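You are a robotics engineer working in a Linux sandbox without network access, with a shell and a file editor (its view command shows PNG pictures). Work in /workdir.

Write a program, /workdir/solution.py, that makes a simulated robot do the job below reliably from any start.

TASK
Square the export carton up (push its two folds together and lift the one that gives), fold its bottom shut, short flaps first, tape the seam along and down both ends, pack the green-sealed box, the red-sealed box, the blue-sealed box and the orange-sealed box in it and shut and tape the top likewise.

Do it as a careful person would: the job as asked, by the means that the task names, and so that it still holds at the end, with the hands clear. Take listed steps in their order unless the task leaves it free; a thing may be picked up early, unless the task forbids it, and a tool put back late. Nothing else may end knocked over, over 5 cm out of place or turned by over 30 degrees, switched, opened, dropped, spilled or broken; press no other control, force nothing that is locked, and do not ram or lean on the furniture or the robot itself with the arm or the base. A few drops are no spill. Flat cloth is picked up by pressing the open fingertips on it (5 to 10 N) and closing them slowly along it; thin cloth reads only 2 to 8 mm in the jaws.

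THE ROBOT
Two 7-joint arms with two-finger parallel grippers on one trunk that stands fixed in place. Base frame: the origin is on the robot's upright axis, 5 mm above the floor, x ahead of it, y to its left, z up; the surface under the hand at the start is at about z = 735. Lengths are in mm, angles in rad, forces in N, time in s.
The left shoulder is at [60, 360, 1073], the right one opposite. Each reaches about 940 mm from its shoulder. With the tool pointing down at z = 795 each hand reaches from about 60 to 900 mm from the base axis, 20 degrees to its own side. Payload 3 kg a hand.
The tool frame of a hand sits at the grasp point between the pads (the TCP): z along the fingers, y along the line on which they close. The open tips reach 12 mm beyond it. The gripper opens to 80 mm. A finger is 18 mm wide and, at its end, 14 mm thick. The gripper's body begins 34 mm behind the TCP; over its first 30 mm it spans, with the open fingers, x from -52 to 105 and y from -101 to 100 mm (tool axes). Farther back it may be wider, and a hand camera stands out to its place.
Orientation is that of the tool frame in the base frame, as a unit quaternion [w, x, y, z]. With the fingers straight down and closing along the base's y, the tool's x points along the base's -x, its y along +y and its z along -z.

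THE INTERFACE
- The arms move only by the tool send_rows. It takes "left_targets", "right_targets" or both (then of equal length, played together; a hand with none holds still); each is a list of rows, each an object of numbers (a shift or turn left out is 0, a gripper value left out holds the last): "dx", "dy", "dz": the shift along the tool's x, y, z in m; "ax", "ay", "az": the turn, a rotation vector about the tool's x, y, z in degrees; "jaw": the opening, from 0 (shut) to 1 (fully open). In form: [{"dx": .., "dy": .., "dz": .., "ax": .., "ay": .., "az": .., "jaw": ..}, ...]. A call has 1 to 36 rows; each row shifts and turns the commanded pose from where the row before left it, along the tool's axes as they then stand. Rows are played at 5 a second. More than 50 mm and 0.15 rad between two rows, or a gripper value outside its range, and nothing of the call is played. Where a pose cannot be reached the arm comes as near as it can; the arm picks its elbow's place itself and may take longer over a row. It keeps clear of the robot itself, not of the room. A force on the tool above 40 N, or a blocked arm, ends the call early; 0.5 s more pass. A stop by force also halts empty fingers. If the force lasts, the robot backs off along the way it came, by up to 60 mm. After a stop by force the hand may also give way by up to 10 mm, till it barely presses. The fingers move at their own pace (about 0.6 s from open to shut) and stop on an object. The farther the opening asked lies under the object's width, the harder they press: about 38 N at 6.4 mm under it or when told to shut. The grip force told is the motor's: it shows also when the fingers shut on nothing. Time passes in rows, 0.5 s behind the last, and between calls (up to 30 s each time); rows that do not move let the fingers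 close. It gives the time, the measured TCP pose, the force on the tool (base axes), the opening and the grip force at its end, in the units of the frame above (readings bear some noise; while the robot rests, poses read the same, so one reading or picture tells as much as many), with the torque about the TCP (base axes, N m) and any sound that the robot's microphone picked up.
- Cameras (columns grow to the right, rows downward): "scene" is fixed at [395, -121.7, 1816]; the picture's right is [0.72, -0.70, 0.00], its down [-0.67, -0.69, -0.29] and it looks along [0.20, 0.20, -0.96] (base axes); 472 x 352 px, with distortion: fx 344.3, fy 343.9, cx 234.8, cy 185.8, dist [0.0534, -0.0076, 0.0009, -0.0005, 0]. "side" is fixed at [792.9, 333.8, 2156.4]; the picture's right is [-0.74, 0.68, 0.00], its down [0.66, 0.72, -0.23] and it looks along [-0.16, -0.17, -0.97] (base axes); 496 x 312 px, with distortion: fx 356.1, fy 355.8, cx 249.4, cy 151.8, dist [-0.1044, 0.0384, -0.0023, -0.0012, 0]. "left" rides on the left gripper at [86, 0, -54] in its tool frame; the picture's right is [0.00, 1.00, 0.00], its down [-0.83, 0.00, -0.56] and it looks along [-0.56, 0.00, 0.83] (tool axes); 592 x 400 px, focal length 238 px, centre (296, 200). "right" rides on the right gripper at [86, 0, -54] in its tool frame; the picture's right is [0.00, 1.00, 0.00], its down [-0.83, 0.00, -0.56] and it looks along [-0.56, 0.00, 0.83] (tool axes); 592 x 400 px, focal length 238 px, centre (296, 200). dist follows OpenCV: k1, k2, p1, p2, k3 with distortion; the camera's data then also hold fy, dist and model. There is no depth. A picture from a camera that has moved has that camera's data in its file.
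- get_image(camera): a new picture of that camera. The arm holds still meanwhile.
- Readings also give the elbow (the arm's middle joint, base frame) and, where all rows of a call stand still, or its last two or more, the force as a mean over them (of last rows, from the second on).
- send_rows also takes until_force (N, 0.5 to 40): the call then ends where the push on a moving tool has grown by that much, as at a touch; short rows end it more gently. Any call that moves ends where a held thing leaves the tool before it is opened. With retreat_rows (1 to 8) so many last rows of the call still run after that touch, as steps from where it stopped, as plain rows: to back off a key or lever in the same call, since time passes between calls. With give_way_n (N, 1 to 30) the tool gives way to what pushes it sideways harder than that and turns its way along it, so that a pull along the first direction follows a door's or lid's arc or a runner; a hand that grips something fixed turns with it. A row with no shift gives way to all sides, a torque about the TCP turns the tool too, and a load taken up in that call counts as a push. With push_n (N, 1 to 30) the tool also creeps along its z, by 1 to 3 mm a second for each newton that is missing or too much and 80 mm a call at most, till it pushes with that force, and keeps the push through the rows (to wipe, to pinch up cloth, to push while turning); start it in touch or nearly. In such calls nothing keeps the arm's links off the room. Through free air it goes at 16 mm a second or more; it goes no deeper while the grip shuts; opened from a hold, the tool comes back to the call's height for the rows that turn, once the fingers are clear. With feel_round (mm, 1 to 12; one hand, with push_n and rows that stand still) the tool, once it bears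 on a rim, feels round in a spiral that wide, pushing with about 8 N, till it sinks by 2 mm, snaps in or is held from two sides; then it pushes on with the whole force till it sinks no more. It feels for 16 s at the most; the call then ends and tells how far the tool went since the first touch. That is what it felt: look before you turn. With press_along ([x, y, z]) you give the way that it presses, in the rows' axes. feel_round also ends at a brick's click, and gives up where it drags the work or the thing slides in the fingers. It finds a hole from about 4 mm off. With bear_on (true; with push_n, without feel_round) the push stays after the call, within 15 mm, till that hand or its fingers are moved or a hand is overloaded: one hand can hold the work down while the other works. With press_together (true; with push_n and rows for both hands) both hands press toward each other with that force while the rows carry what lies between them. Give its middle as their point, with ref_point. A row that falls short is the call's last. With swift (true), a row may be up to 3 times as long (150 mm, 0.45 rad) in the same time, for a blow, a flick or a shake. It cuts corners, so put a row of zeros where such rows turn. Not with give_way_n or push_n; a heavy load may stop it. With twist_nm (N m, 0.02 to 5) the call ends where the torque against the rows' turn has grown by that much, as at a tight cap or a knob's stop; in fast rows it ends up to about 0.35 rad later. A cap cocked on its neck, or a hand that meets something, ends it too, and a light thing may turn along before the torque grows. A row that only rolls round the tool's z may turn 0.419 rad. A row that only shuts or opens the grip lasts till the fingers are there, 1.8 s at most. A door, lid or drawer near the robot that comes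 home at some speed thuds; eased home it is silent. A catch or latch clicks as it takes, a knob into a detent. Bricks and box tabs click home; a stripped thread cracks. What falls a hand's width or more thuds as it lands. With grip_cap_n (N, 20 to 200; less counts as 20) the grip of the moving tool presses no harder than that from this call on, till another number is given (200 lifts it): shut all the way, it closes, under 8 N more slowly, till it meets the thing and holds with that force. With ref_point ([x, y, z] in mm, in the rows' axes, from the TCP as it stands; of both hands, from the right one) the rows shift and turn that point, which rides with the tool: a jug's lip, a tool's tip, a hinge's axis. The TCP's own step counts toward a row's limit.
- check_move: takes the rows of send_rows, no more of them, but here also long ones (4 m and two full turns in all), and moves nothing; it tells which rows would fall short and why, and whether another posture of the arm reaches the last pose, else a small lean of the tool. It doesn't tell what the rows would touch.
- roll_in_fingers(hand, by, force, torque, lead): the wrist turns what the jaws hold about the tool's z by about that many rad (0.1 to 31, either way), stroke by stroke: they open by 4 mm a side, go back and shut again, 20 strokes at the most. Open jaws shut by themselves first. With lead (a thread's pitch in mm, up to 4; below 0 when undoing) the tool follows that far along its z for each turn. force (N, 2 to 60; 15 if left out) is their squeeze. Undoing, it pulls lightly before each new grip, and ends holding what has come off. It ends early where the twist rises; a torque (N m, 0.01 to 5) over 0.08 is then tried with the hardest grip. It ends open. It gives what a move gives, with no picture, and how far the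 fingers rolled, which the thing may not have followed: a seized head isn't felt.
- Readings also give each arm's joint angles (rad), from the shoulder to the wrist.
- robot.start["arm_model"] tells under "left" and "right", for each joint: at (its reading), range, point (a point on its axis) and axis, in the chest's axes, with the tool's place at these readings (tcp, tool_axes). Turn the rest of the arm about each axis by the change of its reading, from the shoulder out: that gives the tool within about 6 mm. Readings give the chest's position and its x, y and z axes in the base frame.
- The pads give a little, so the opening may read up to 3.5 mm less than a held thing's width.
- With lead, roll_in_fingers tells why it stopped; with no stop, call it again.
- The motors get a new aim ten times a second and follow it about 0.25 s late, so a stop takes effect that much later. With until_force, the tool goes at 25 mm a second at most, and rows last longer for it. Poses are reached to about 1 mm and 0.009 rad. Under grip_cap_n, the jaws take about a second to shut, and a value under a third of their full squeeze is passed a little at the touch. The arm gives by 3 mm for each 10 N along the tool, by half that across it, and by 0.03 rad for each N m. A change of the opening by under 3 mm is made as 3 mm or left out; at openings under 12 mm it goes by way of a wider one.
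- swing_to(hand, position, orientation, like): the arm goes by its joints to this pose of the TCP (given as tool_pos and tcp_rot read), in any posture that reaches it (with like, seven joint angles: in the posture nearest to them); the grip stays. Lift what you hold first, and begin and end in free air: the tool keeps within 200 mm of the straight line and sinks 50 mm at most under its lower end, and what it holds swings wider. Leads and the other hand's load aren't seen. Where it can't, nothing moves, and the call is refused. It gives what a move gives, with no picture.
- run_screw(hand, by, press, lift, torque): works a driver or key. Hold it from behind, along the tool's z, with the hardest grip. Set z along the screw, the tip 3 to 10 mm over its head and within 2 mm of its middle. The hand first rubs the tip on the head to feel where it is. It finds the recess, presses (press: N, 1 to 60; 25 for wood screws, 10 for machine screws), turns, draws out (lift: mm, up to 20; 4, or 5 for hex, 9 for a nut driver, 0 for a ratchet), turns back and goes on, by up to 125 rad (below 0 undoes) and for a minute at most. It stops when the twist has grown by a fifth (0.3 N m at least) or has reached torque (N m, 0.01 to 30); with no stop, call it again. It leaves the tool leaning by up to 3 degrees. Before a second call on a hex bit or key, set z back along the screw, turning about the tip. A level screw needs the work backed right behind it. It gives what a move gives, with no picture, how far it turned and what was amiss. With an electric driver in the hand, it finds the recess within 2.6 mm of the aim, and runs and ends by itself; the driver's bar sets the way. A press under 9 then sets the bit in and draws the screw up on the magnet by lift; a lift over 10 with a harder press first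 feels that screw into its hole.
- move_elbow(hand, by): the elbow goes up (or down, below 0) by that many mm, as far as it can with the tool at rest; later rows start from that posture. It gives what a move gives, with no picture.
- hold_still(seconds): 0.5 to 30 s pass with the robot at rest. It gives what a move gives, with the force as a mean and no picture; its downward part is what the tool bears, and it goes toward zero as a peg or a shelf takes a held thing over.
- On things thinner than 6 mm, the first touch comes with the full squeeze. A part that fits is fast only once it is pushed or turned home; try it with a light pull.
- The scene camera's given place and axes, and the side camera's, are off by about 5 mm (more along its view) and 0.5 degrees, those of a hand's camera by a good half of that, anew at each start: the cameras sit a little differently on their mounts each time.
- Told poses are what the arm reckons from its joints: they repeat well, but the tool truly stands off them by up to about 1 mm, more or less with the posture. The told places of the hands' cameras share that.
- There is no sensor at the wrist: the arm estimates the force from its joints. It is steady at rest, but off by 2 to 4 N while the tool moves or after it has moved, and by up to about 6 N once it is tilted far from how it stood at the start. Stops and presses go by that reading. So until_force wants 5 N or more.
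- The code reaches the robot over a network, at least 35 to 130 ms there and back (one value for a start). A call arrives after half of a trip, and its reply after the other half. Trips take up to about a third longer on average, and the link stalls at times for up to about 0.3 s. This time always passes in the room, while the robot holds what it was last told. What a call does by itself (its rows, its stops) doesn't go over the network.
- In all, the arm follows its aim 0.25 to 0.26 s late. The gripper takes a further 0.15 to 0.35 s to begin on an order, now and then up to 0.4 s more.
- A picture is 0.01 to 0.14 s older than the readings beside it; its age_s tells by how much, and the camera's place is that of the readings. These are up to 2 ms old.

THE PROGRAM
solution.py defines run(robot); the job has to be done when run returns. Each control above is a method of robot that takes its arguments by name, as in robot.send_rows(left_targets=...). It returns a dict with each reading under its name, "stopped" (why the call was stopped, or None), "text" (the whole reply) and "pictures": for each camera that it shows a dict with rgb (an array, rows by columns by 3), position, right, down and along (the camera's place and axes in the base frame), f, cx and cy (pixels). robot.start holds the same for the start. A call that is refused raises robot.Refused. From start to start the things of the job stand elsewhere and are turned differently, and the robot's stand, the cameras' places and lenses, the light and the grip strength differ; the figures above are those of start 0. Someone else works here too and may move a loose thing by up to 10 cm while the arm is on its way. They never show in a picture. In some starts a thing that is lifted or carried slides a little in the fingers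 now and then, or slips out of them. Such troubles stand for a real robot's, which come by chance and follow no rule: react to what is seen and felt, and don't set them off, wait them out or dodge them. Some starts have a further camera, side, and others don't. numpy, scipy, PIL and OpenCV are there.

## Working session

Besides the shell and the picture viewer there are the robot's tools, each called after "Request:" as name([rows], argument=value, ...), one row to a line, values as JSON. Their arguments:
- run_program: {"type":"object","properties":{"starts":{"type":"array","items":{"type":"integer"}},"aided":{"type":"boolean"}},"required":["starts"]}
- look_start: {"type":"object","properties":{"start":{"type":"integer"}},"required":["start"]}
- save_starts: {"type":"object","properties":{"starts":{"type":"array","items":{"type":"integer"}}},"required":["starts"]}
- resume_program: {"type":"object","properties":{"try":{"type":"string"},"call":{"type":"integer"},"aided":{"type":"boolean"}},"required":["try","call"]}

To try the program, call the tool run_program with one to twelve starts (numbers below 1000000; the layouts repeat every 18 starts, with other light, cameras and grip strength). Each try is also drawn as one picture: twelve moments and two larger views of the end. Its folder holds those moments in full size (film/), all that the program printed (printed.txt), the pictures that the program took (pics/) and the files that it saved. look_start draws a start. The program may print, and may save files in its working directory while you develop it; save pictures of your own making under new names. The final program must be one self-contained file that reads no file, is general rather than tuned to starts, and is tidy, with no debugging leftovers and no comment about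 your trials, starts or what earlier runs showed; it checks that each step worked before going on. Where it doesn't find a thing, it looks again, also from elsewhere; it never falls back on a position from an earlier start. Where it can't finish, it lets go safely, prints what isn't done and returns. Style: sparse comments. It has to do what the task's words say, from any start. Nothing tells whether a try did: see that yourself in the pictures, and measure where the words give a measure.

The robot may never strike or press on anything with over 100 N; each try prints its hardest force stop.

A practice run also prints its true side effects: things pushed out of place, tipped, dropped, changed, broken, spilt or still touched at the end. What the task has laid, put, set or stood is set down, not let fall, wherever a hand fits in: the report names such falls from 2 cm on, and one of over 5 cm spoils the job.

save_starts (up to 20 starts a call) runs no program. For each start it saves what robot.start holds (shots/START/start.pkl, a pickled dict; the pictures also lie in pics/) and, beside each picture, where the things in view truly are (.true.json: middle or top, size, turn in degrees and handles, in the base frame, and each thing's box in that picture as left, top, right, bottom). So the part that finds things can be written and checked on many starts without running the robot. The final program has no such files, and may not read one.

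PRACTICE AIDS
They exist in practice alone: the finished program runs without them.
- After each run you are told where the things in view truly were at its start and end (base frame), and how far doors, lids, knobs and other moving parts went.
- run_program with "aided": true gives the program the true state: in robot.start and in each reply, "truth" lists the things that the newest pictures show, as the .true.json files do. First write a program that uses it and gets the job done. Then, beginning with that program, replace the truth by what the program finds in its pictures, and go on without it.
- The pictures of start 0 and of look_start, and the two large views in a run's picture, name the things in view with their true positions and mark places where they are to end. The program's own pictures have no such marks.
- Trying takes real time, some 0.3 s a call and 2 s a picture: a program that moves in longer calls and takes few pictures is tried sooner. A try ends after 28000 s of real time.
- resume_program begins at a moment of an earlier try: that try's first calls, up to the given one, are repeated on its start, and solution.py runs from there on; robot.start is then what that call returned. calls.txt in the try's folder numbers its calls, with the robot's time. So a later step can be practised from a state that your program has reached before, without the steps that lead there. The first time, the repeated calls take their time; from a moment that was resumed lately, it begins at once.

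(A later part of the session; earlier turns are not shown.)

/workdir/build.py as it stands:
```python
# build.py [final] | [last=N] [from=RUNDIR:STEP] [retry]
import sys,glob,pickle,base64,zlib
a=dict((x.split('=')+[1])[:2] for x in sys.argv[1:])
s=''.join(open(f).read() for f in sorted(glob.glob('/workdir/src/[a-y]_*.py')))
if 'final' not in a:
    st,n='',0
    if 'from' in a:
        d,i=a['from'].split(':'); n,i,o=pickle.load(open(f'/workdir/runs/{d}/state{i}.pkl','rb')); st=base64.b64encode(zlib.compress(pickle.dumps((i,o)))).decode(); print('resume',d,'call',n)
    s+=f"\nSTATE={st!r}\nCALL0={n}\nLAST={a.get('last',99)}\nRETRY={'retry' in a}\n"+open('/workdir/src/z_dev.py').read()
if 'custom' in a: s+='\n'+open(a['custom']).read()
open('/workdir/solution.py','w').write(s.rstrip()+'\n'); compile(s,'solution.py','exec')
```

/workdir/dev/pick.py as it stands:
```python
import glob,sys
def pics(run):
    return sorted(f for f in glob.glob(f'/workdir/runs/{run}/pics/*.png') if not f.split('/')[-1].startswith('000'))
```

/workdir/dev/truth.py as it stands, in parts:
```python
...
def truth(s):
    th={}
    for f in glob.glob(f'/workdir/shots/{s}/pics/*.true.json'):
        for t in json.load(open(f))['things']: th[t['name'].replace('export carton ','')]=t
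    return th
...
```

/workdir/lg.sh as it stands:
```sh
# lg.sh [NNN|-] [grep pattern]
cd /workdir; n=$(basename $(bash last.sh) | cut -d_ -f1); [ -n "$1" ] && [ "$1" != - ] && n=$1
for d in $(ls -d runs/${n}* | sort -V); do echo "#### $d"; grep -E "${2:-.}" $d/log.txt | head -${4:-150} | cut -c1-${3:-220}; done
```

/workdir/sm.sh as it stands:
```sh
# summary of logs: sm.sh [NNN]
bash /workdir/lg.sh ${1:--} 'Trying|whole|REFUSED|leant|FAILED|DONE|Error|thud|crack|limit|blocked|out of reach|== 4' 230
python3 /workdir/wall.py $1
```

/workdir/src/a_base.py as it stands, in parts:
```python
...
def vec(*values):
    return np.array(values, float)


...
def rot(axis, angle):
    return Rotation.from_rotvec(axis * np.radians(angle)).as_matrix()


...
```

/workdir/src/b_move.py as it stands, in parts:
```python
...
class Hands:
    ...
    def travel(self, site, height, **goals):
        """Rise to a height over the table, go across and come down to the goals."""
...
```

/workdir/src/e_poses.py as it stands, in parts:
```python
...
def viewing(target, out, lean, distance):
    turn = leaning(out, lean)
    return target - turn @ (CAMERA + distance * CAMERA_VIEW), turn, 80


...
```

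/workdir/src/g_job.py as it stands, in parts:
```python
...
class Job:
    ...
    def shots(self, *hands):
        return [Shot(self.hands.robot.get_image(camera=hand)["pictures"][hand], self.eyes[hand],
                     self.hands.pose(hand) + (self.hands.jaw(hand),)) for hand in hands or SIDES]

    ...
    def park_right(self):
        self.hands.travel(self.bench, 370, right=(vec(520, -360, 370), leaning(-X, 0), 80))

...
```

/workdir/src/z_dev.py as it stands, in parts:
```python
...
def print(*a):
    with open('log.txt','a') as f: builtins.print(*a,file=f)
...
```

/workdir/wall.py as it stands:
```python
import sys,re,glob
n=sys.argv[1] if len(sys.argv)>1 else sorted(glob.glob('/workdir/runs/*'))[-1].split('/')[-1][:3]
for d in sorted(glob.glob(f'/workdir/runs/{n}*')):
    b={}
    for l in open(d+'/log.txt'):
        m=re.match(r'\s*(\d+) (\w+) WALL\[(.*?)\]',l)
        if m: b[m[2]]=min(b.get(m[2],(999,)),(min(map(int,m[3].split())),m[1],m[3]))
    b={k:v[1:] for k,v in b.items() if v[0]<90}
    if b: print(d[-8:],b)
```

Request:
run_program(starts=[49,36,37,38,40,43], aided=true)

```text
start 49: the program ran to its end; ended at 1115 s after 526 calls; force stops 0; side effects: none; picture: runs/091_start49/film.png
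truly, at the start (base frame, mm): green-sealed box middle [616.0, -224.0, 816.0], turned 15.0 degrees; export carton inside top [741.0, 217.0, 827.0], turned 178.0 degrees; red-sealed box middle [603.0, -168.0, 816.0], turned 15.0 degrees; blue-sealed box middle [586.0, -112.0, 816.0], turned 15.0 degrees; orange-sealed box middle [573.0, -56.0, 816.0], turned 15.0 degrees; export carton back wall middle [589.0, 152.0, 760.0], turned to 178.0 degrees (shut 90.0, open 0.0); export carton right wall middle [559.0, 153.0, 753.0], turned to 2.0 degrees (shut 90.0, open 0.0); export carton back bottom flap middle [593.0, 266.0, 760.0], turned to 0.0 degrees (shut 90.0, open 0.0); export carton back top flap middle [586.0, 38.0, 760.0], turned to 0.0 degrees (shut 90.0, open 0.0); ribbed foam stand middle [594.0, -140.0, 766.0], turned 15.0 degrees; export carton front bottom flap middle [743.0, 261.0, 751.0], turned to 0.0 degrees (shut 90.0, open 0.0); export carton left wall middle [769.0, 146.0, 757.0], turned to 2.0 degrees (shut 90.0, open 0.0); export carton left bottom flap middle [773.0, 256.0, 757.0], turned to 0.0 degrees (shut 90.0, open 0.0); export carton front top flap middle [736.0, 34.0, 751.0], turned to 0.0 degrees (shut 90.0, open 0.0)
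truly, at the end (base frame, mm): export carton middle [464.0, 107.0, 826.0], turned 158.0 degrees; green-sealed box middle [519.0, 229.0, 819.0], turned 159.0 degrees; export carton inside top [492.0, 178.0, 757.0], turned 158.0 degrees; red-sealed box middle [510.0, 206.0, 819.0], turned 159.0 degrees; blue-sealed box middle [499.0, 184.0, 819.0], turned 159.0 degrees; orange-sealed box middle [482.0, 141.0, 819.0], turned 158.0 degrees; export carton front top flap middle [478.0, 142.0, 902.0], turned to 90.2 degrees (shut 90.0, open 0.0); export carton back top flap middle [505.0, 215.0, 902.0], turned to 90.1 degrees (shut 90.0, open 0.0); export carton left top flap middle [555.0, 152.0, 898.0], turned to 89.9 degrees (shut 90.0, open 0.0); export carton right top flap middle [428.0, 205.0, 898.0], turned to 89.9 degrees (shut 90.0, open 0.0); export carton back wall middle [519.0, 250.0, 826.0], turned to 90.9 degrees (shut 90.0, open 0.0); export carton left wall middle [591.0, 139.0, 826.0], turned to 89.1 degrees (shut 90.0, open 0.0); export carton right wall middle [392.0, 218.0, 826.0], turned to 89.1 degrees (shut 90.0, open 0.0); export carton front bottom flap middle [478.0, 142.0, 751.0], turned to 90.0 degrees (shut 90.0, open 0.0); export carton back bottom flap middle [505.0, 215.0, 751.0], turned to 90.0 degrees (shut 90.0, open 0.0); export carton left bottom flap middle [555.0, 152.0, 754.0], turned to 89.7 degrees (shut 90.0, open 0.0)
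truly, parts that move: export carton back wall turns from 90 (shut) to 0 (open) degrees: 178 at the start, 45 to 178 on the way, 90.9 at the end; export carton right wall turns from 90 (shut) to 0 (open) degrees: 2 at the start, 2 to 135 on the way, 89.1 at the end; export carton back bottom flap turns from 90 (shut) to 0 (open) degrees: 0 at the start, -91.7 to 90.3 on the way, 90 at the end; export carton back top flap turns from 90 (shut) to 0 (open) degrees: 0 at the start, -91.2 to 90.3 on the way, 90.1 at the end; export carton front bottom flap turns from 90 (shut) to 0 (open) degrees: 0 at the start, -91.4 to 90.3 on the way, 90 at the end; export carton left wall turns from 90 (shut) to 0 (open) degrees: 2 at the start, 2 to 135 on the way, 89.1 at the end; export carton left bottom flap turns from 90 (shut) to 0 (open) degrees: 0 at the start, 0 to 142.6 on the way, 89.7 at the end; export carton front top flap turns from 90 (shut) to 0 (open) degrees: 0 at the start, -91.1 to 90.3 on the way, 90.2 at the end

start 36: the program ran to its end; ended at 1088 s after 531 calls; force stops 0; side effects: none; picture: runs/091_start36/film.png
truly, at the start (base frame, mm): green-sealed box middle [736.0, -182.0, 814.0], turned 87.0 degrees; export carton inside top [621.0, 241.0, 825.0], turned -119.0 degrees; red-sealed box middle [678.0, -177.0, 814.0], turned 87.0 degrees; blue-sealed box middle [620.0, -177.0, 814.0], turned 87.0 degrees; orange-sealed box middle [562.0, -172.0, 814.0], turned 87.0 degrees; ribbed foam stand middle [649.0, -178.0, 763.0], turned 87.0 degrees; export carton back bottom flap middle [510.0, 131.0, 757.0], turned to 0.0 degrees (shut 90.0, open 0.0); export carton right bottom flap middle [499.0, 102.0, 751.0], turned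 to -0.0 degrees (shut 90.0, open 0.0); export carton back wall middle [609.0, 76.0, 757.0], turned to 178.0 degrees (shut 90.0, open 0.0); export carton front bottom flap middle [582.0, 262.0, 748.0], turned to 0.0 degrees (shut 90.0, open 0.0); export carton right wall middle [595.0, 49.0, 751.0], turned to 2.0 degrees (shut 90.0, open 0.0); export carton left bottom flap middle [600.0, 286.0, 755.0], turned to 0.0 degrees (shut 90.0, open 0.0); export carton back top flap middle [709.0, 21.0, 757.0], turned to 0.0 degrees (shut 90.0, open 0.0); export carton left wall middle [696.0, 233.0, 755.0], turned to 2.0 degrees (shut 90.0, open 0.0)
truly, at the end (base frame, mm): export carton middle [452.0, 7.0, 824.0], turned 157.0 degrees; green-sealed box middle [505.0, 132.0, 817.0], turned 157.0 degrees; export carton inside top [481.0, 78.0, 754.0], turned 157.0 degrees; red-sealed box middle [496.0, 109.0, 817.0], turned -23.0 degrees; blue-sealed box middle [487.0, 85.0, 817.0], turned -23.0 degrees; orange-sealed box middle [470.0, 43.0, 817.0], turned -22.0 degrees; export carton front top flap middle [467.0, 43.0, 899.0], turned to 90.3 degrees (shut 90.0, open 0.0); export carton back top flap middle [494.0, 115.0, 899.0], turned to 90.2 degrees (shut 90.0, open 0.0); export carton left top flap middle [543.0, 52.0, 896.0], turned to 90.0 degrees (shut 90.0, open 0.0); export carton right top flap middle [417.0, 106.0, 896.0], turned to 90.0 degrees (shut 90.0, open 0.0); export carton back wall middle [509.0, 150.0, 824.0], turned to 91.1 degrees (shut 90.0, open 0.0); export carton left wall middle [579.0, 38.0, 824.0], turned to 88.9 degrees (shut 90.0, open 0.0); export carton right wall middle [382.0, 120.0, 824.0], turned to 88.9 degrees (shut 90.0, open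 0.0); export carton back bottom flap middle [494.0, 115.0, 748.0], turned to 90.0 degrees (shut 90.0, open 0.0); export carton left bottom flap middle [543.0, 52.0, 752.0], turned to 89.7 degrees (shut 90.0, open 0.0); export carton right bottom flap middle [417.0, 106.0, 752.0], turned to 89.7 degrees (shut 90.0, open 0.0)
truly, parts that move: export carton back bottom flap turns from 90 (shut) to 0 (open) degrees: 0 at the start, -92.5 to 90.3 on the way, 90 at the end; export carton right bottom flap turns from 90 (shut) to 0 (open) degrees: -0 at the start, -0 to 139.8 on the way, 89.7 at the end; export carton back wall turns from 90 (shut) to 0 (open) degrees: 178 at the start, 45 to 178 on the way, 91.1 at the end; export carton front bottom flap turns from 90 (shut) to 0 (open) degrees: 0 at the start, -91.5 to 90.3 on the way, 90 at the end; export carton right wall turns from 90 (shut) to 0 (open) degrees: 2 at the start, 2 to 135 on the way, 88.9 at the end; export carton left bottom flap turns from 90 (shut) to 0 (open) degrees: 0 at the start, 0 to 142.9 on the way, 89.7 at the end; export carton back top flap turns from 90 (shut) to 0 (open) degrees: 0 at the start, -91.3 to 90.3 on the way, 90.2 at the end; export carton left wall turns from 90 (shut) to 0 (open) degrees: 2 at the start, 2 to 135 on the way, 88.9 at the end

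start 37: the program ran to its end; ended at 1014 s after 497 calls; force stops 0; side effects: none; picture: runs/091_start37/film.png
truly, at the start (base frame, mm): green-sealed box middle [706.0, 67.0, 798.0], turned -170.0 degrees; export carton inside top [573.0, 449.0, 809.0], turned -114.0 degrees; red-sealed box middle [715.0, 10.0, 798.0], turned -170.0 degrees; blue-sealed box middle [727.0, -47.0, 798.0], turned -170.0 degrees; orange-sealed box middle [735.0, -105.0, 798.0], turned -170.0 degrees; export carton back bottom flap middle [472.0, 330.0, 741.0], turned to 0.0 degrees (shut 90.0, open 0.0); export carton right bottom flap middle [463.0, 301.0, 735.0], turned to -0.0 degrees (shut 90.0, open 0.0); export carton back wall middle [576.0, 283.0, 741.0], turned to 178.0 degrees (shut 90.0, open 0.0); export carton front bottom flap middle [533.0, 467.0, 732.0], turned to 0.0 degrees (shut 90.0, open 0.0); export carton left bottom flap middle [549.0, 493.0, 739.0], turned to 0.0 degrees (shut 90.0, open 0.0); ribbed foam stand middle [722.0, -19.0, 748.0], turned -170.0 degrees; export carton right wall middle [563.0, 256.0, 735.0], turned to 2.0 degrees (shut 90.0, open 0.0); export carton left wall middle [649.0, 448.0, 739.0], turned to 2.0 degrees (shut 90.0, open 0.0); export carton back top flap middle [679.0, 237.0, 741.0], turned to 0.0 degrees (shut 90.0, open 0.0); export carton right top flap middle [664.0, 211.0, 735.0], turned to -0.0 degrees (shut 90.0, open 0.0); export carton front top flap middle [741.0, 374.0, 732.0], turned to 0.0 degrees (shut 90.0, open 0.0)
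truly, at the end (base frame, mm): export carton middle [437.0, 28.0, 808.0], turned 157.0 degrees; green-sealed box middle [493.0, 152.0, 801.0], turned -23.0 degrees; export carton inside top [468.0, 99.0, 738.0], turned 157.0 degrees; red-sealed box middle [484.0, 129.0, 801.0], turned -23.0 degrees; blue-sealed box middle [473.0, 106.0, 801.0], turned -22.0 degrees; orange-sealed box middle [454.0, 65.0, 801.0], turned -23.0 degrees; export carton front top flap middle [453.0, 63.0, 883.0], turned to 90.3 degrees (shut 90.0, open 0.0); export carton back top flap middle [480.0, 136.0, 884.0], turned to 90.2 degrees (shut 90.0, open 0.0); export carton left top flap middle [529.0, 72.0, 880.0], turned to 89.9 degrees (shut 90.0, open 0.0); export carton right top flap middle [404.0, 128.0, 880.0], turned to 89.9 degrees (shut 90.0, open 0.0); export carton back wall middle [495.0, 171.0, 808.0], turned to 91.4 degrees (shut 90.0, open 0.0); export carton left wall middle [564.0, 57.0, 808.0], turned to 88.6 degrees (shut 90.0, open 0.0); export carton right wall middle [368.0, 142.0, 808.0], turned to 88.6 degrees (shut 90.0, open 0.0); export carton front bottom flap middle [453.0, 63.0, 732.0], turned to 90.0 degrees (shut 90.0, open 0.0); export carton back bottom flap middle [480.0, 136.0, 732.0], turned to 90.0 degrees (shut 90.0, open 0.0); export carton left bottom flap middle [529.0, 72.0, 736.0], turned to 89.7 degrees (shut 90.0, open 0.0)
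truly, parts that move: export carton back bottom flap turns from 90 (shut) to 0 (open) degrees: 0 at the start, -91.8 to 90.3 on the way, 90 at the end; export carton right bottom flap turns from 90 (shut) to 0 (open) degrees: -0 at the start, -0 to 141.7 on the way, 89.7 at the end; export carton back wall turns from 90 (shut) to 0 (open) degrees: 178 at the start, 45 to 178 on the way, 91.4 at the end; export carton front bottom flap turns from 90 (shut) to 0 (open) degrees: 0 at the start, -91.8 to 90.3 on the way, 90 at the end; export carton left bottom flap turns from 90 (shut) to 0 (open) degrees: 0 at the start, 0 to 141.3 on the way, 89.7 at the end; export carton right wall turns from 90 (shut) to 0 (open) degrees: 2 at the start, 2 to 135 on the way, 88.6 at the end; export carton left wall turns from 90 (shut) to 0 (open) degrees: 2 at the start, 2 to 135 on the way, 88.6 at the end; export carton back top flap turns from 90 (shut) to 0 (open) degrees: 0 at the start, -91.6 to 90.3 on the way, 90.2 at the end

start 38: the program ran to its end; ended at 1004 s after 484 calls; force stops 0; side effects: none; picture: runs/091_start38/film.png
truly, at the start (base frame, mm): green-sealed box middle [384.0, -212.0, 812.0], turned -74.0 degrees; export carton inside top [536.0, 274.0, 823.0], turned -86.0 degrees; red-sealed box middle [440.0, -198.0, 812.0], turned -74.0 degrees; blue-sealed box middle [495.0, -180.0, 812.0], turned -74.0 degrees; orange-sealed box middle [552.0, -166.0, 812.0], turned -74.0 degrees; export carton left wall middle [603.0, 308.0, 753.0], turned to 2.0 degrees (shut 90.0, open 0.0); export carton back wall middle [614.0, 129.0, 756.0], turned to 178.0 degrees (shut 90.0, open 0.0); export carton left bottom flap middle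 [494.0, 301.0, 753.0], turned to 0.0 degrees (shut 90.0, open 0.0); export carton back bottom flap middle [501.0, 122.0, 756.0], turned to 0.0 degrees (shut 90.0, open 0.0); export carton front bottom flap middle [492.0, 271.0, 747.0], turned to 0.0 degrees (shut 90.0, open 0.0); export carton right wall middle [616.0, 98.0, 749.0], turned to 2.0 degrees (shut 90.0, open 0.0); ribbed foam stand middle [468.0, -188.0, 762.0], turned -74.0 degrees; export carton left top flap middle [713.0, 315.0, 753.0], turned to 0.0 degrees (shut 90.0, open 0.0); export carton right bottom flap middle [507.0, 92.0, 749.0], turned to -0.0 degrees (shut 90.0, open 0.0); export carton back top flap middle [728.0, 136.0, 756.0], turned to 0.0 degrees (shut 90.0, open 0.0); export carton front top flap middle [719.0, 285.0, 747.0], turned to 0.0 degrees (shut 90.0, open 0.0)
truly, at the end (base frame, mm): export carton middle [433.0, 37.0, 822.0], turned 158.0 degrees; green-sealed box middle [485.0, 162.0, 815.0], turned 157.0 degrees; export carton inside top [462.0, 108.0, 753.0], turned 158.0 degrees; red-sealed box middle [477.0, 138.0, 815.0], turned -23.0 degrees; blue-sealed box middle [469.0, 115.0, 815.0], turned -23.0 degrees; orange-sealed box middle [450.0, 72.0, 815.0], turned -22.0 degrees; export carton back top flap middle [475.0, 145.0, 898.0], turned to 90.2 degrees (shut 90.0, open 0.0); export carton front top flap middle [448.0, 72.0, 898.0], turned to 90.3 degrees (shut 90.0, open 0.0); export carton left top flap middle [525.0, 82.0, 894.0], turned to 89.9 degrees (shut 90.0, open 0.0); export carton right top flap middle [398.0, 135.0, 894.0], turned to 89.9 degrees (shut 90.0, open 0.0); export carton back wall middle [490.0, 180.0, 822.0], turned to 90.9 degrees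 (shut 90.0, open 0.0); export carton left wall middle [560.0, 68.0, 822.0], turned to 89.1 degrees (shut 90.0, open 0.0); export carton right wall middle [363.0, 149.0, 822.0], turned to 89.1 degrees (shut 90.0, open 0.0); export carton back bottom flap middle [475.0, 145.0, 747.0], turned to 90.0 degrees (shut 90.0, open 0.0); export carton front bottom flap middle [448.0, 72.0, 747.0], turned to 90.0 degrees (shut 90.0, open 0.0); ribbed foam stand middle [468.0, -188.0, 762.0], turned -74.0 degrees
truly, parts that move: export carton left wall turns from 90 (shut) to 0 (open) degrees: 2 at the start, 2 to 135 on the way, 89.1 at the end; export carton back wall turns from 90 (shut) to 0 (open) degrees: 178 at the start, 45 to 178 on the way, 90.9 at the end; export carton left bottom flap turns from 90 (shut) to 0 (open) degrees: 0 at the start, 0 to 140.5 on the way, 89.7 at the end; export carton back bottom flap turns from 90 (shut) to 0 (open) degrees: 0 at the start, -91.8 to 90.3 on the way, 90 at the end; export carton front bottom flap turns from 90 (shut) to 0 (open) degrees: 0 at the start, -91 to 90.3 on the way, 90 at the end; export carton right wall turns from 90 (shut) to 0 (open) degrees: 2 at the start, 2 to 89.3 on the way, 89.1 at the end; export carton left top flap turns from 90 (shut) to 0 (open) degrees: 0 at the start, 0 to 95.5 on the way, 89.9 at the end; export carton right bottom flap turns from 90 (shut) to 0 (open) degrees: -0 at the start, -0 to 142.6 on the way, 89.8 at the end

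start 40: the program ran to its end; ended at 517 s after 249 calls; force stops 0; side effects: none; picture: runs/091_start40/film.png
truly, at the start (base frame, mm): green-sealed box middle [700.0, -342.0, 806.0], turned 34.0 degrees; export carton inside top [524.0, 155.0, 818.0], turned -155.0 degrees; red-sealed box middle [670.0, -293.0, 806.0], turned 34.0 degrees; blue-sealed box middle [636.0, -246.0, 806.0], turned 34.0 degrees; orange-sealed box middle [606.0, -196.0, 806.0], turned 34.0 degrees; ribbed foam stand middle [652.0, -270.0, 756.0], turned 34.0 degrees; export carton left wall middle [581.0, 104.0, 747.0], turned to 2.0 degrees (shut 90.0, open 0.0); export carton left top flap middle [627.0, 5.0, 747.0], turned to 0.0 degrees (shut 90.0, open 0.0); carton leaflet middle [943.0, 44.0, 872.0], turned -100.0 degrees; export carton left bottom flap middle [534.0, 204.0, 747.0], turned to 0.0 degrees (shut 90.0, open 0.0); export carton front top flap middle [601.0, -12.0, 741.0], turned to 0.0 degrees (shut 90.0, open 0.0); export carton front bottom flap middle [505.0, 195.0, 741.0], turned to 0.0 degrees (shut 90.0, open 0.0)
truly, at the end (base frame, mm): export carton middle [413.0, -41.0, 891.0], turned -24.0 degrees; green-sealed box middle [700.0, -342.0, 806.0], turned 34.0 degrees; export carton inside top [444.0, 29.0, 960.0], turned -24.0 degrees; red-sealed box middle [670.0, -293.0, 806.0], turned 34.0 degrees; blue-sealed box middle [636.0, -246.0, 806.0], turned 34.0 degrees; orange-sealed box middle [606.0, -196.0, 806.0], turned 34.0 degrees; export carton front bottom flap middle [429.0, -6.0, 966.0], turned to 90.3 degrees (shut 90.0, open 0.0); export carton left bottom flap middle [382.0, 56.0, 962.0], turned to 90.0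 degrees (shut 90.0, open 0.0); export carton right bottom flap middle [509.0, 1.0, 962.0], turned to 90.0 degrees (shut 90.0, open 0.0); export carton back bottom flap middle [462.0, 63.0, 966.0], turned to 90.2 degrees (shut 90.0, open 0.0); export carton left wall middle [348.0, 72.0, 891.0], turned to 89.0 degrees (shut 90.0, open 0.0); export carton right wall middle [543.0, -15.0, 891.0], turned to 89.0 degrees (shut 90.0, open 0.0); export carton back wall middle [477.0, 98.0, 891.0], turned to 91.0 degrees (shut 90.0, open 0.0); export carton front top flap middle [414.0, -40.0, 777.0], turned to 1.6 degrees (shut 90.0, open 0.0); export carton left top flap middle [349.0, 71.0, 781.0], turned to 1.3 degrees (shut 90.0, open 0.0); export carton right top flap middle [543.0, -15.0, 781.0], turned to -0.1 degrees (shut 90.0, open 0.0)
truly, parts that move: export carton left wall turns from 90 (shut) to 0 (open) degrees: 2 at the start, 2 to 135 on the way, 89 at the end; export carton left top flap turns from 90 (shut) to 0 (open) degrees: 0 at the start, 0 to 1.4 on the way, 1.3 at the end; export carton left bottom flap turns from 90 (shut) to 0 (open) degrees: 0 at the start, 0 to 142.4 on the way, 90 at the end; export carton front top flap turns from 90 (shut) to 0 (open) degrees: 0 at the start, 0 to 3.5 on the way, 1.6 at the end; export carton front bottom flap turns from 90 (shut) to 0 (open) degrees: 0 at the start, -90.7 to 90.3 on the way, 90.3 at the end; export carton back bottom flap turns from 90 (shut) to 0 (open) degrees: 0 at the start, -91.9 to 90.3 on the way, 90.2 at the end; export carton back top flap turns from 90 (shut) to 0 (open) degrees: 0 at the start, -0.1 to 1.7 on the way, 1.1 at the end; export carton right top flap turns from 90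 (shut) to 0 (open) degrees: -0 at the start, -0.1 to -0 on the way, -0.1 at the end

start 43: the program ran to its end; ended at 1098 s after 540 calls; force stops 0; side effects: none; picture: runs/091_start43/film.png
truly, at the start (base frame, mm): green-sealed box middle [684.0, -241.0, 803.0], turned 103.0 degrees; export carton inside top [646.0, 157.0, 815.0], turned 166.0 degrees; red-sealed box middle [627.0, -252.0, 803.0], turned 103.0 degrees; blue-sealed box middle [571.0, -267.0, 803.0], turned 103.0 degrees; orange-sealed box middle [514.0, -277.0, 803.0], turned 103.0 degrees; export carton back wall middle [484.0, 127.0, 747.0], turned to 178.0 degrees (shut 90.0, open 0.0); export carton back bottom flap middle [512.0, 237.0, 747.0], turned to 0.0 degrees (shut 90.0, open 0.0); export carton front bottom flap middle [657.0, 200.0, 738.0], turned to 0.0 degrees (shut 90.0, open 0.0); export carton left wall middle [658.0, 83.0, 745.0], turned to 2.0 degrees (shut 90.0, open 0.0); export carton left bottom flap middle [685.0, 189.0, 745.0], turned to 0.0 degrees (shut 90.0, open 0.0); export carton back top flap middle [456.0, 17.0, 747.0], turned to 0.0 degrees (shut 90.0, open 0.0); export carton right top flap middle [427.0, 28.0, 741.0], turned to -0.0 degrees (shut 90.0, open 0.0); export carton front top flap middle [601.0, -20.0, 738.0], turned to 0.0 degrees (shut 90.0, open 0.0); red tape gun middle [573.0, 388.0, 765.0], turned 17.0 degrees; export carton left top flap middle [631.0, -24.0, 745.0], turned to 0.0 degrees (shut 90.0, open 0.0); ribbed foam stand middle [599.0, -260.0, 753.0], turned 103.0 degrees
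truly, at the end (base frame, mm): export carton middle [407.0, -39.0, 814.0], turned 149.0 degrees; green-sealed box middle [477.0, 75.0, 807.0], turned 149.0 degrees; red-sealed box middle [465.0, 53.0, 807.0], turned 149.0 degrees; blue-sealed box middle [452.0, 32.0, 807.0], turned 149.0 degrees; orange-sealed box middle [429.0, -7.0, 807.0], turned 149.0 degrees; export carton front top flap middle [426.0, -7.0, 889.0], turned to 90.3 degrees (shut 90.0, open 0.0); export carton back top flap middle [463.0, 61.0, 889.0], turned to 90.2 degrees (shut 90.0, open 0.0); export carton left top flap middle [504.0, -8.0, 885.0], turned to 90.0 degrees (shut 90.0, open 0.0); export carton right top flap middle [386.0, 63.0, 885.0], turned to 90.0 degrees (shut 90.0, open 0.0); export carton back wall middle [483.0, 94.0, 814.0], turned to 91.3 degrees (shut 90.0, open 0.0); export carton left wall middle [537.0, -27.0, 814.0], turned to 88.7 degrees (shut 90.0, open 0.0); export carton right wall middle [353.0, 82.0, 814.0], turned to 88.7 degrees (shut 90.0, open 0.0); export carton front bottom flap middle [426.0, -7.0, 738.0], turned to 90.0 degrees (shut 90.0, open 0.0); export carton back bottom flap middle [463.0, 61.0, 738.0], turned to 90.0 degrees (shut 90.0, open 0.0); export carton left bottom flap middle [504.0, -8.0, 742.0], turned to 89.7 degrees (shut 90.0, open 0.0); red tape gun middle [575.0, 390.0, 765.0], turned 18.0 degrees
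truly, parts that move: export carton back wall turns from 90 (shut) to 0 (open) degrees: 178 at the start, 45 to 178 on the way, 91.3 at the end; export carton back bottom flap turns from 90 (shut) to 0 (open) degrees: 0 at the start, -91.8 to 90.3 on the way, 90 at the end; export carton front bottom flap turns from 90 (shut) to 0 (open) degrees: 0 at the start, -91.3 to 90.3 on the way, 90 at the end; export carton left wall turns from 90 (shut) to 0 (open) degrees: 2 at the start, 2 to 135 on the way, 88.7 at the end; export carton left bottom flap turns from 90 (shut) to 0 (open) degrees: 0 at the start, 0 to 140.9 on the way, 89.7 at the end; export carton back top flap turns from 90 (shut) to 0 (open) degrees: 0 at the start, -91.3 to 90.3 on the way, 90.2 at the end; export carton right top flap turns from 90 (shut) to 0 (open) degrees: -0 at the start, -0 to 95.6 on the way, 90 at the end; export carton front top flap turns from 90 (shut) to 0 (open) degrees: 0 at the start, -91.9 to 90.3 on the way, 90.3 at the end
```

```bash
cd /workdir && bash sm.sh | head -60
```

```text
#### runs/091_start36
== 4 square the carton up call 41 t 58.1 [480.  80. -24.]
Trying to tape the bottom: stopped in row 5 (left hand): the held thing left the tool; the commanded pose is now the measured one
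DONE t 1086.9
#### runs/091_start37
== 4 square the carton up call 41 t 54.6 [465. 100. -24.]
DONE t 1013.6
#### runs/091_start38
== 4 square the carton up call 40 t 54.8 [465. 120. -24.]
DONE t 1003.1
#### runs/091_start40
== 4 square the carton up call 40 t 57.9 [450.  40. -28.]
  235 put_gun_back swing l F[-2 -1 -1] w0.0 c[1 -1 1] yaw1   heard: thud stopped (left hand): the held thing left the tool
Trying to tape the bottom: stopped (left hand): the held thing left the tool; the commanded pose is now the measured one
Trying to tape the bottom: the tape gun is not in view
Trying to tape the bottom: the tape gun is not in view
Trying to tape the bottom: the tape gun is not in view
FAILED tape the bottom
#### runs/091_start43
* see_box ? KeyError('orange')
Trying to find the boxes: the orange-sealed box is not in view
== 4 square the carton up call 49 t 68.2 [450.  40. -32.]
DONE t 1097.4
#### runs/091_start49
== 4 square the carton up call 41 t 56.4 [495. 180. -24.]
DONE t 1113.6
_start43 {'overview': ('78', '-1 52 370'), 'press_on_carton': ('69', '76 115 276')}
```

```bash
cd /workdir && tail -22 runs/091_start40/log.txt | cut -c1-200; ls runs/091_start40/pics | tail -8; cat mont.py crop.py; cat dev/lib.py dev/unwrap.py | head -70; tail -18 runs/091_start40/q.txt
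```

```text
  233 draw_gun_off l F[4 -3 -6] w22.7 T0.08 c[1 -3 1] yaw1  in[2 -2 -8] gun[132 120 -8] st66  heard: snap
  234 draw_gun_off l F[4 -3 -7] w22.1 T0.13 c[1 -3 1] yaw1  in[3 0 -9] gun[2 127 60] st90 
  235 put_gun_back swing l F[-2 -1 -1] w0.0 c[1 -1 1] yaw1   heard: thud stopped (left hand): the held thing left the tool
Trying to tape the bottom: stopped (left hand): the held thing left the tool; the commanded pose is now the measured one
  236 back_off l F[-2 0 -1] w19.8 
  237 back_off l F[-2 1 -1] w19.8 r F[1 0 0] w79.7 
  238 over_gun swing l F[-2 -1 0] w19.8 
  239 over_gun l F[-3 0 0] w80.0 
* see_gun p44 m0.00 [659.3 407.2  14.7] err [196.  101.  -56.3] z45.9
Trying to tape the bottom: the tape gun is not in view
  241 back_off l F[-3 0 -1] w80.0 
  242 over_gun l F[-2 0 0] w80.0 
  243 over_gun l F[-3 1 -1] w80.0 
* see_gun p45 m0.00 [659.3 407.2  14.7] err [196.  101.  -56.3] z45.9
Trying to tape the bottom: the tape gun is not in view
  245 back_off l F[-3 0 0] w80.0 
  246 over_gun l F[-2 2 1] w80.0 
  247 over_gun l F[-2 0 0] w80.0 
* see_gun p46 m0.00 [659.3 407.2  14.7] err [196.  101.  -56.3] z45.9
Trying to tape the bottom: the tape gun is not in view
  249 back_off l F[-3 -2 -2] w80.0 
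FAILED tape the bottom
217_left.json
217_left.png
280_left.json
280_left.png
284_left.json
284_left.png
288_left.json
288_left.png
import sys
from PIL import Image
def mont(files,out,cols=3,scale=1.0):
    ims=[Image.open(f).convert('RGB') for f in files]
    ims=[i.resize((int(i.width*scale),int(i.height*scale)),Image.LANCZOS) for i in ims]
    w=max(i.width for i in ims);h=max(i.height for i in ims)
    rows=(len(ims)+cols-1)//cols
    M=Image.new('RGB',(w*cols,h*rows))
    for k,i in enumerate(ims): M.paste(i,((k%cols)*w,(k//cols)*h))
    M.save(out)
if __name__=='__main__':
    mont(sys.argv[4:],sys.argv[1],int(sys.argv[2]),float(sys.argv[3]))
import sys
from PIL import Image
# crop.py out cols scale file:x0,y0,x1,y1 ...
out,cols,sc=sys.argv[1],int(sys.argv[2]),float(sys.argv[3])
ims=[]
for a in sys.argv[4:]:
    f,_,c=a.partition(':'); i=Image.open(f).convert('RGB')
    if c: i=i.crop(tuple(map(int,c.split(','))))
    ims.append(i.point(lambda v:255*(v/255)**.7).resize((int(i.width*sc),int(i.height*sc)),Image.LANCZOS))
w=max(i.width for i in ims);h=max(i.height for i in ims)
M=Image.new('RGB',(w*cols,h*((len(ims)+cols-1)//cols)))
for k,i in enumerate(ims): M.paste(i,((k%cols)*w,(k//cols)*h))
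M.save(out)
import sys,glob,json,pickle,time,os
for f in sorted(glob.glob('/workdir/src/[a-g]_*.py')): exec(open(f).read())
np.set_printoptions(precision=1,suppress=True,linewidth=220)
def load(f,eye=None,jaw=80):
    d=json.load(open(f[:-4]+'.json')); d=d.get('camera',d) if isinstance(d.get('camera'),dict) else d
    d['rgb']=cv2.imread(f)[...,::-1]
    A=np.c_[d['right'],d['down'],d['along']]; T=np.c_[Y,vec(-.829,0,-.559),vec(-.559,0,.829)]; R=A@T.T
    return Shot(d,eye or Eye(),(vec(*d['position'])-R@CAMERA,R,jaw)),(vec(*d['position'])-R@CAMERA,R)
def sheet(ims,cols,out='/workdir/v/a.png'):
    h=max(i.shape[0] for i in ims); w=max(i.shape[1] for i in ims); o=np.zeros((h*-(-len(ims)//cols),w*cols,3),np.uint8)
    for k,i in enumerate(ims): o[k//cols*h:k//cols*h+i.shape[0],k%cols*w:k%cols*w+i.shape[1]]=i
    cv2.imwrite(out,o[...,::-1])
exec(open('/workdir/dev/pick.py').read())
exec(open('/workdir/dev/lib.py').read())
def views(r,n):
    sh,guess,spread,s,lie,table,t=pickle.load(open(f'/workdir/runs/{r}/see{n}.pkl','rb')); p=pics(r)[n-len(sh):n]; out=[]
    for f,(place,gain,mount,hand) in zip(p,sh):
        e=Eye(); e.gain,e.mount=gain,mount; out.append(load(f,e)[0])
    return out,Site(*s[:3],table),(RIM_OVER if lie=='over' else RIM_UPRIGHT)
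if __name__=='__main__':
  ims=[]
  for r,ns in(('073_start3',(48,89)),('073_start6',(52,93)),('073_start7',(54,95))):
    for n in ns:
        shots,S,rim=views(r,n)
        for shot,side in zip(shots,(-1,1)):
            P=S.world(grid((side*108.25,),np.arange(-75,75,.8),rim+3.5-np.arange(-8,150,.8))).reshape(188,-1,3).transpose(1,0,2)
            rgb=np.stack([shot.at(shot.rgb[...,k],P) for k in range(3)],-1); rgb=np.clip(rgb/np.median(rgb[...,1])*110,0,255)
            w=shot.at(shot.warm,P); w=np.clip((w-np.median(w))*300+100,0,255)
            ims+= [np.uint8(rgb),np.uint8(np.dstack([w]*3))]
  sheet(ims,8)
229 send_rows stick 480.8 [7 53 20 59 54 93 -58][354 296 1201][678 -50 1061] [54 -8 -7 147 106 13 -120][91 -334 1397][419 -28 982]
230 send_rows stick 482.0 [7 53 21 59 54 92 -58][353 297 1202][678 -50 1062] [54 -8 -7 147 106 13 -120][91 -334 1397][419 -28 982]
231 send_rows tape_wall 483.0 [6 51 21 62 55 92 -58][350 300 1210][673 -48 1062] [54 -8 -7 147 106 13 -120][91 -334 1397][419 -28 982]
232 send_rows lay_tape 489.2 [4 35 23 81 51 88 -85][299 313 1290][605 -42 1099] [54 -8 -7 147 106 13 -120][91 -334 1397][419 -28 982]
233 send_rows draw_gun_off 492.0 [-4 39 21 67 48 103 -82][320 347 1270][657 66 1141] [54 -8 -7 147 106 13 -120][91 -334 1397][419 -29 982]
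234 send_rows draw_gun_off 495.6 [-16 -11 17 121 59 102 -120][81 341 1398][470 158 1214] [54 -8 -7 147 105 13 -120][91 -334 1397][419 -28 982]
235 swing_to put_gun_back 498.2 [9 -8 2 135 -14 44 -128][95 352 1398][571 284 1049] [54 -8 -7 147 106 13 -120][91 -334 1397][419 -28 982]
236 send_rows back_off 500.0 [9 -8 2 135 -14 44 -128][95 352 1398][571 284 1050] [54 -8 -7 147 105 13 -120][91 -334 1397][419 -29 982]
237 send_rows back_off 502.2 [9 -10 2 132 -12 49 -130][83 354 1399][571 284 1079] [47 -22 -1 152 64 15 -77][32 -393 1397][419 -30 1086]
238 swing_to over_gun 503.5 [3 5 -1 116 -21 50 -111][169 356 1381][664 379 1069] [47 -22 -1 152 64 15 -77][32 -393 1397][419 -30 1086]
239 send_rows over_gun 505.2 [3 12 -2 122 -27 38 -104][208 355 1364][664 378 971] [47 -22 -1 152 64 15 -77][32 -393 1397][419 -29 1086]
241 send_rows back_off 507.7 [3 4 -1 116 -22 51 -111][166 356 1382][664 379 1079] [47 -22 -1 152 64 15 -77][32 -393 1397][419 -29 1086]
242 send_rows over_gun 508.5 [3 5 -1 116 -22 50 -110][168 356 1381][664 379 1068] [47 -22 -1 152 64 15 -77][32 -393 1397][419 -29 1086]
243 send_rows over_gun 509.7 [3 12 -2 122 -27 38 -104][208 356 1364][664 379 970] [47 -22 -1 152 64 15 -77][32 -393 1397][419 -30 1086]
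245 send_rows back_off 512.3 [2 4 -1 116 -22 51 -111][165 356 1382][664 379 1079] [47 -22 -1 152 64 15 -77][32 -393 1397][419 -29 1086]
246 send_rows over_gun 513.1 [2 5 -1 116 -22 50 -110][168 356 1381][664 379 1069] [47 -22 -1 152 64 15 -77][32 -393 1397][419 -30 1086]
247 send_rows over_gun 514.3 [2 12 -1 122 -27 38 -103][208 356 1364][664 379 971] [47 -22 -1 152 64 15 -77][32 -393 1397][418 -30 1086]
249 send_rows back_off 516.9 [2 4 0 116 -22 51 -111][165 356 1382][664 379 1079] [47 -22 -1 152 64 15 -77][32 -393 1397][419 -29 1086]
```

View /workdir/runs/091_start40/film.png

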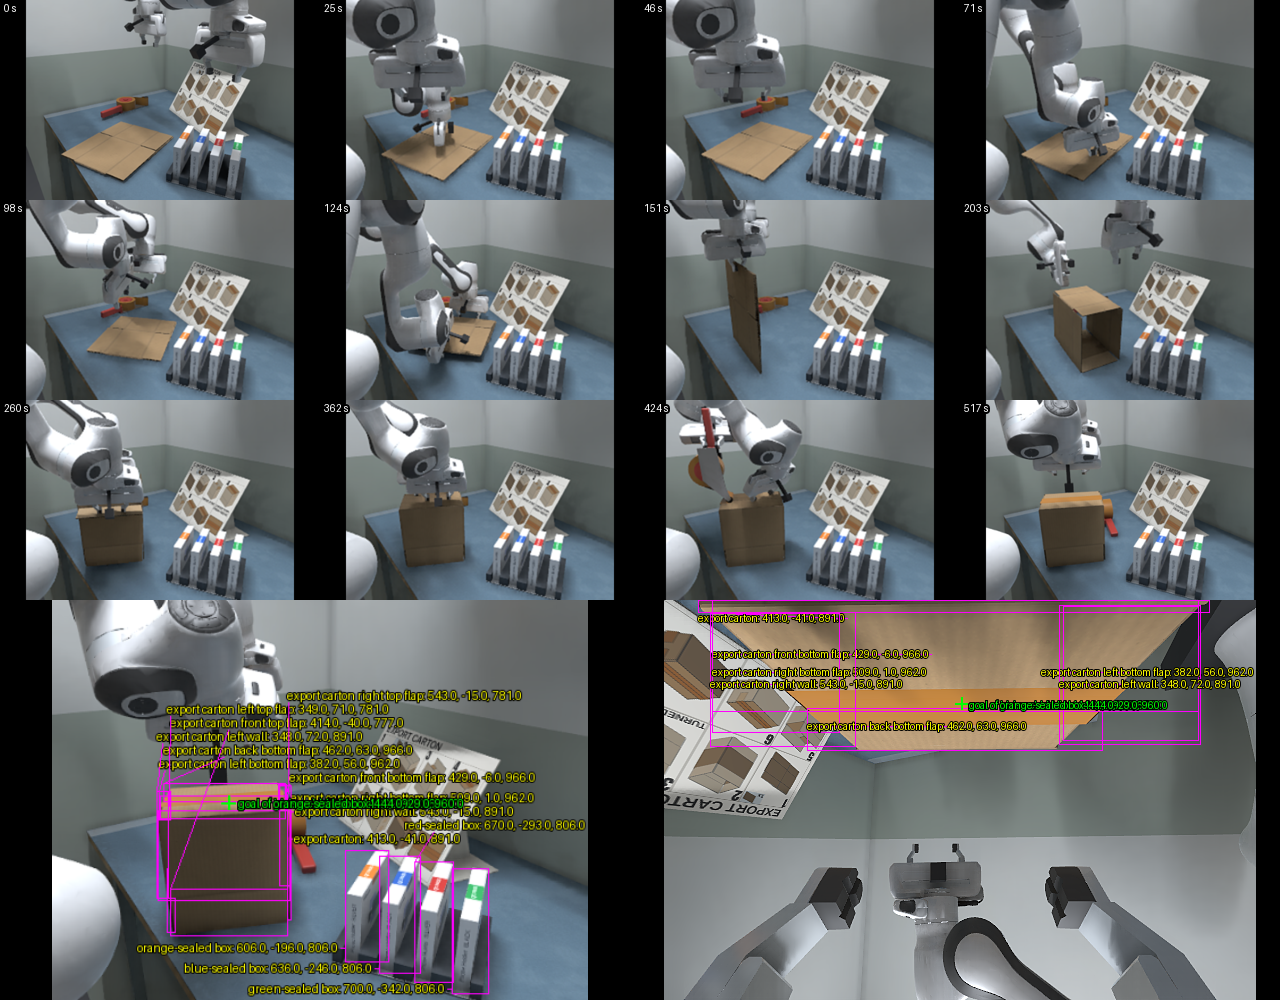

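```bash
cd /workdir && cat dev/pick.py; ls runs/090_start11/pics | tail -8 | grep png; ls runs/089_start10/pics | tail -8 | grep png; python3 crop.py v/a.png 2 1 $(ls runs/090_start11/pics/*.png | tail -2) $(ls runs/089_start10/pics/*.png | tail -1) runs/091_start40/pics/288_left.png $(ls runs/091_start40/pics/*_left.png | tail -8 | head -2)
```

```text
import glob,sys
def pics(run):
    return sorted(f for f in glob.glob(f'/workdir/runs/{run}/pics/*.png') if not f.split('/')[-1].startswith('000'))
664_left.png
668_left.png
672_left.png
676_left.png
311_left.png
317_left.png
318_right.png
322_left.png
```

View /workdir/v/a.png

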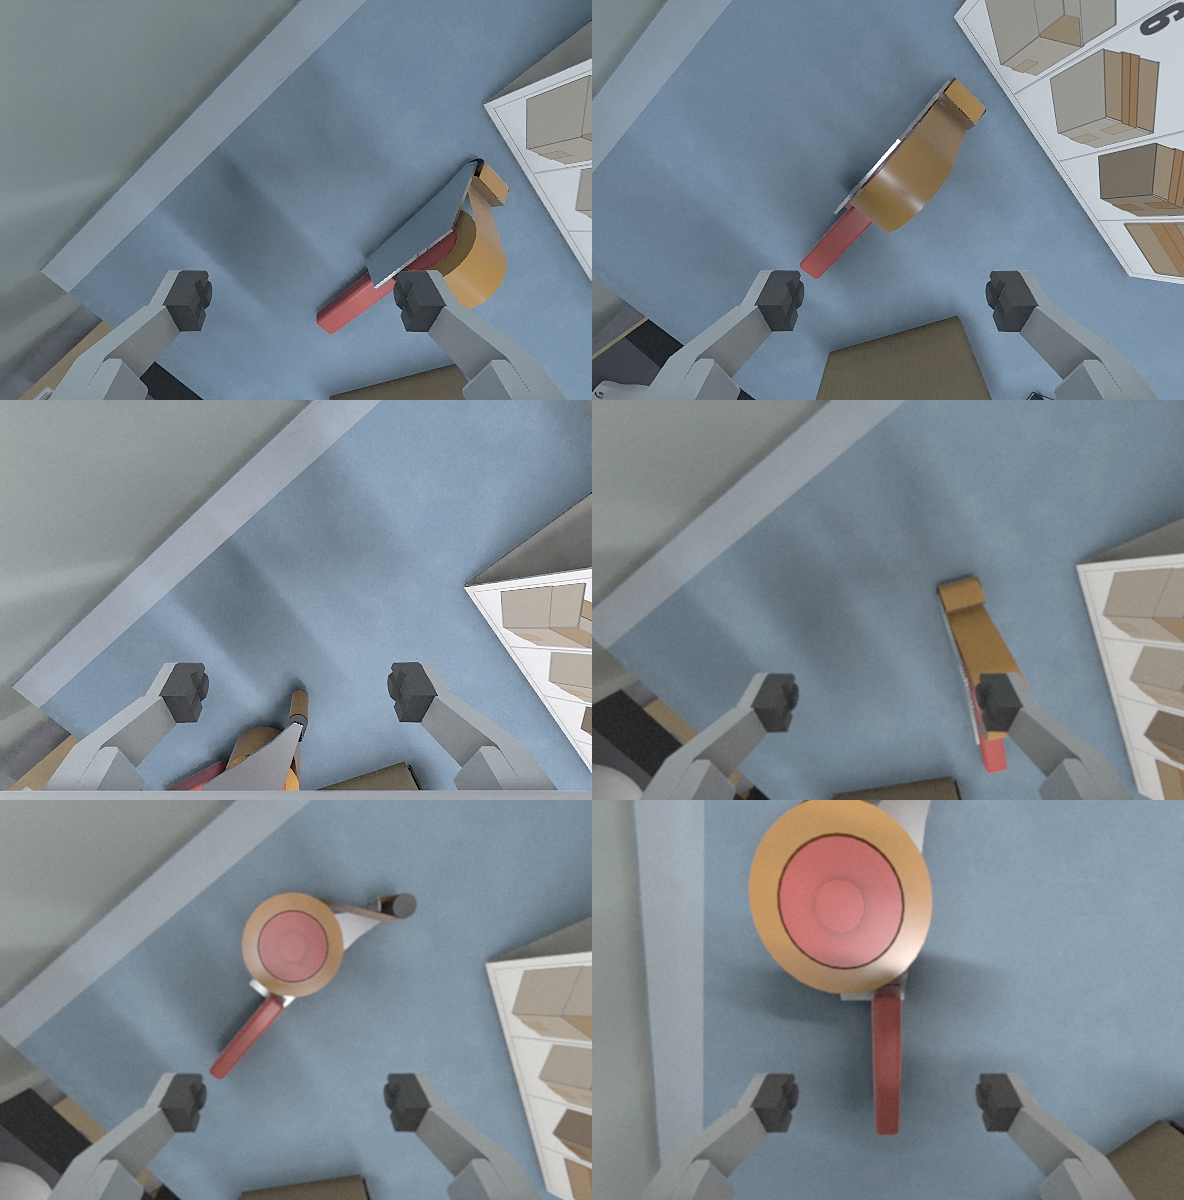

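```bash
cd /workdir && cat dev/c2.py | head -40; tail -8 runs/089_start10/log.txt | cut -c1-200; cat > dev/c2.py <<'E'
def custom(job):
    h=job.hands; h.loaded=set(); job.holds_gun=False
    job.park_right()
    for p,b,l,d in(((560,330,0),180,-8,480),((560,330,0),90,10,330),((560,330,0),150,20,330)):
        h.travel(job.bench,370,left=viewing(vec(*p),rot(Z,b)@X,l,d)); job.shots('left'); print(h.robot.truth.get('red tape gun'),job.table)
E
python3 build.py from=089_start10:9 custom=dev/c2.py
```

```text
def custom(job):
    h=job.hands
    for jaw,cap in((25,20),(24,20),(23,20),(22,20),(21,20),(19,20),(0,20),(0,20),(0,23)):
        h.heard=''; h.move(left=[h.aim['left']+(jaw,)],grip_cap_n=cap); a=(h.jaw('left'),h.reply['left_grip_force']); h.wait(2)
        print('#',jaw,cap,a,h.jaw('left'),h.reply['left_grip_force'],h.heard,'heard' in h.reply['text'])
        h.release('left',34)
    job.shots('left'); h.robot.get_image(camera='scene')
  275 stations l F[-1 -1 1] w79.6 r F[1 2 0] w79.7 
* see_carton p57 m0.82 [488.4 161.7 -14.   89.3   0. ] [90 90 90 90 2 2 2 1] err [-0.3 -0.5 -2.2] th89 z151.1 
  278 over_gun swing l F[-1 -1 2] w79.6 
  279 over_gun l F[0 0 1] w79.6 
* see_gun p58 m0.08 [623.7 583.3  11.4] err [229.7 215.3  11.4] z26.9
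Trying to tape the bottom: the tape gun is not in view
  281 back_off l F[-1 1 -1] w79.6 
FAILED tape the bottom
resume 089_start10 call 169
```

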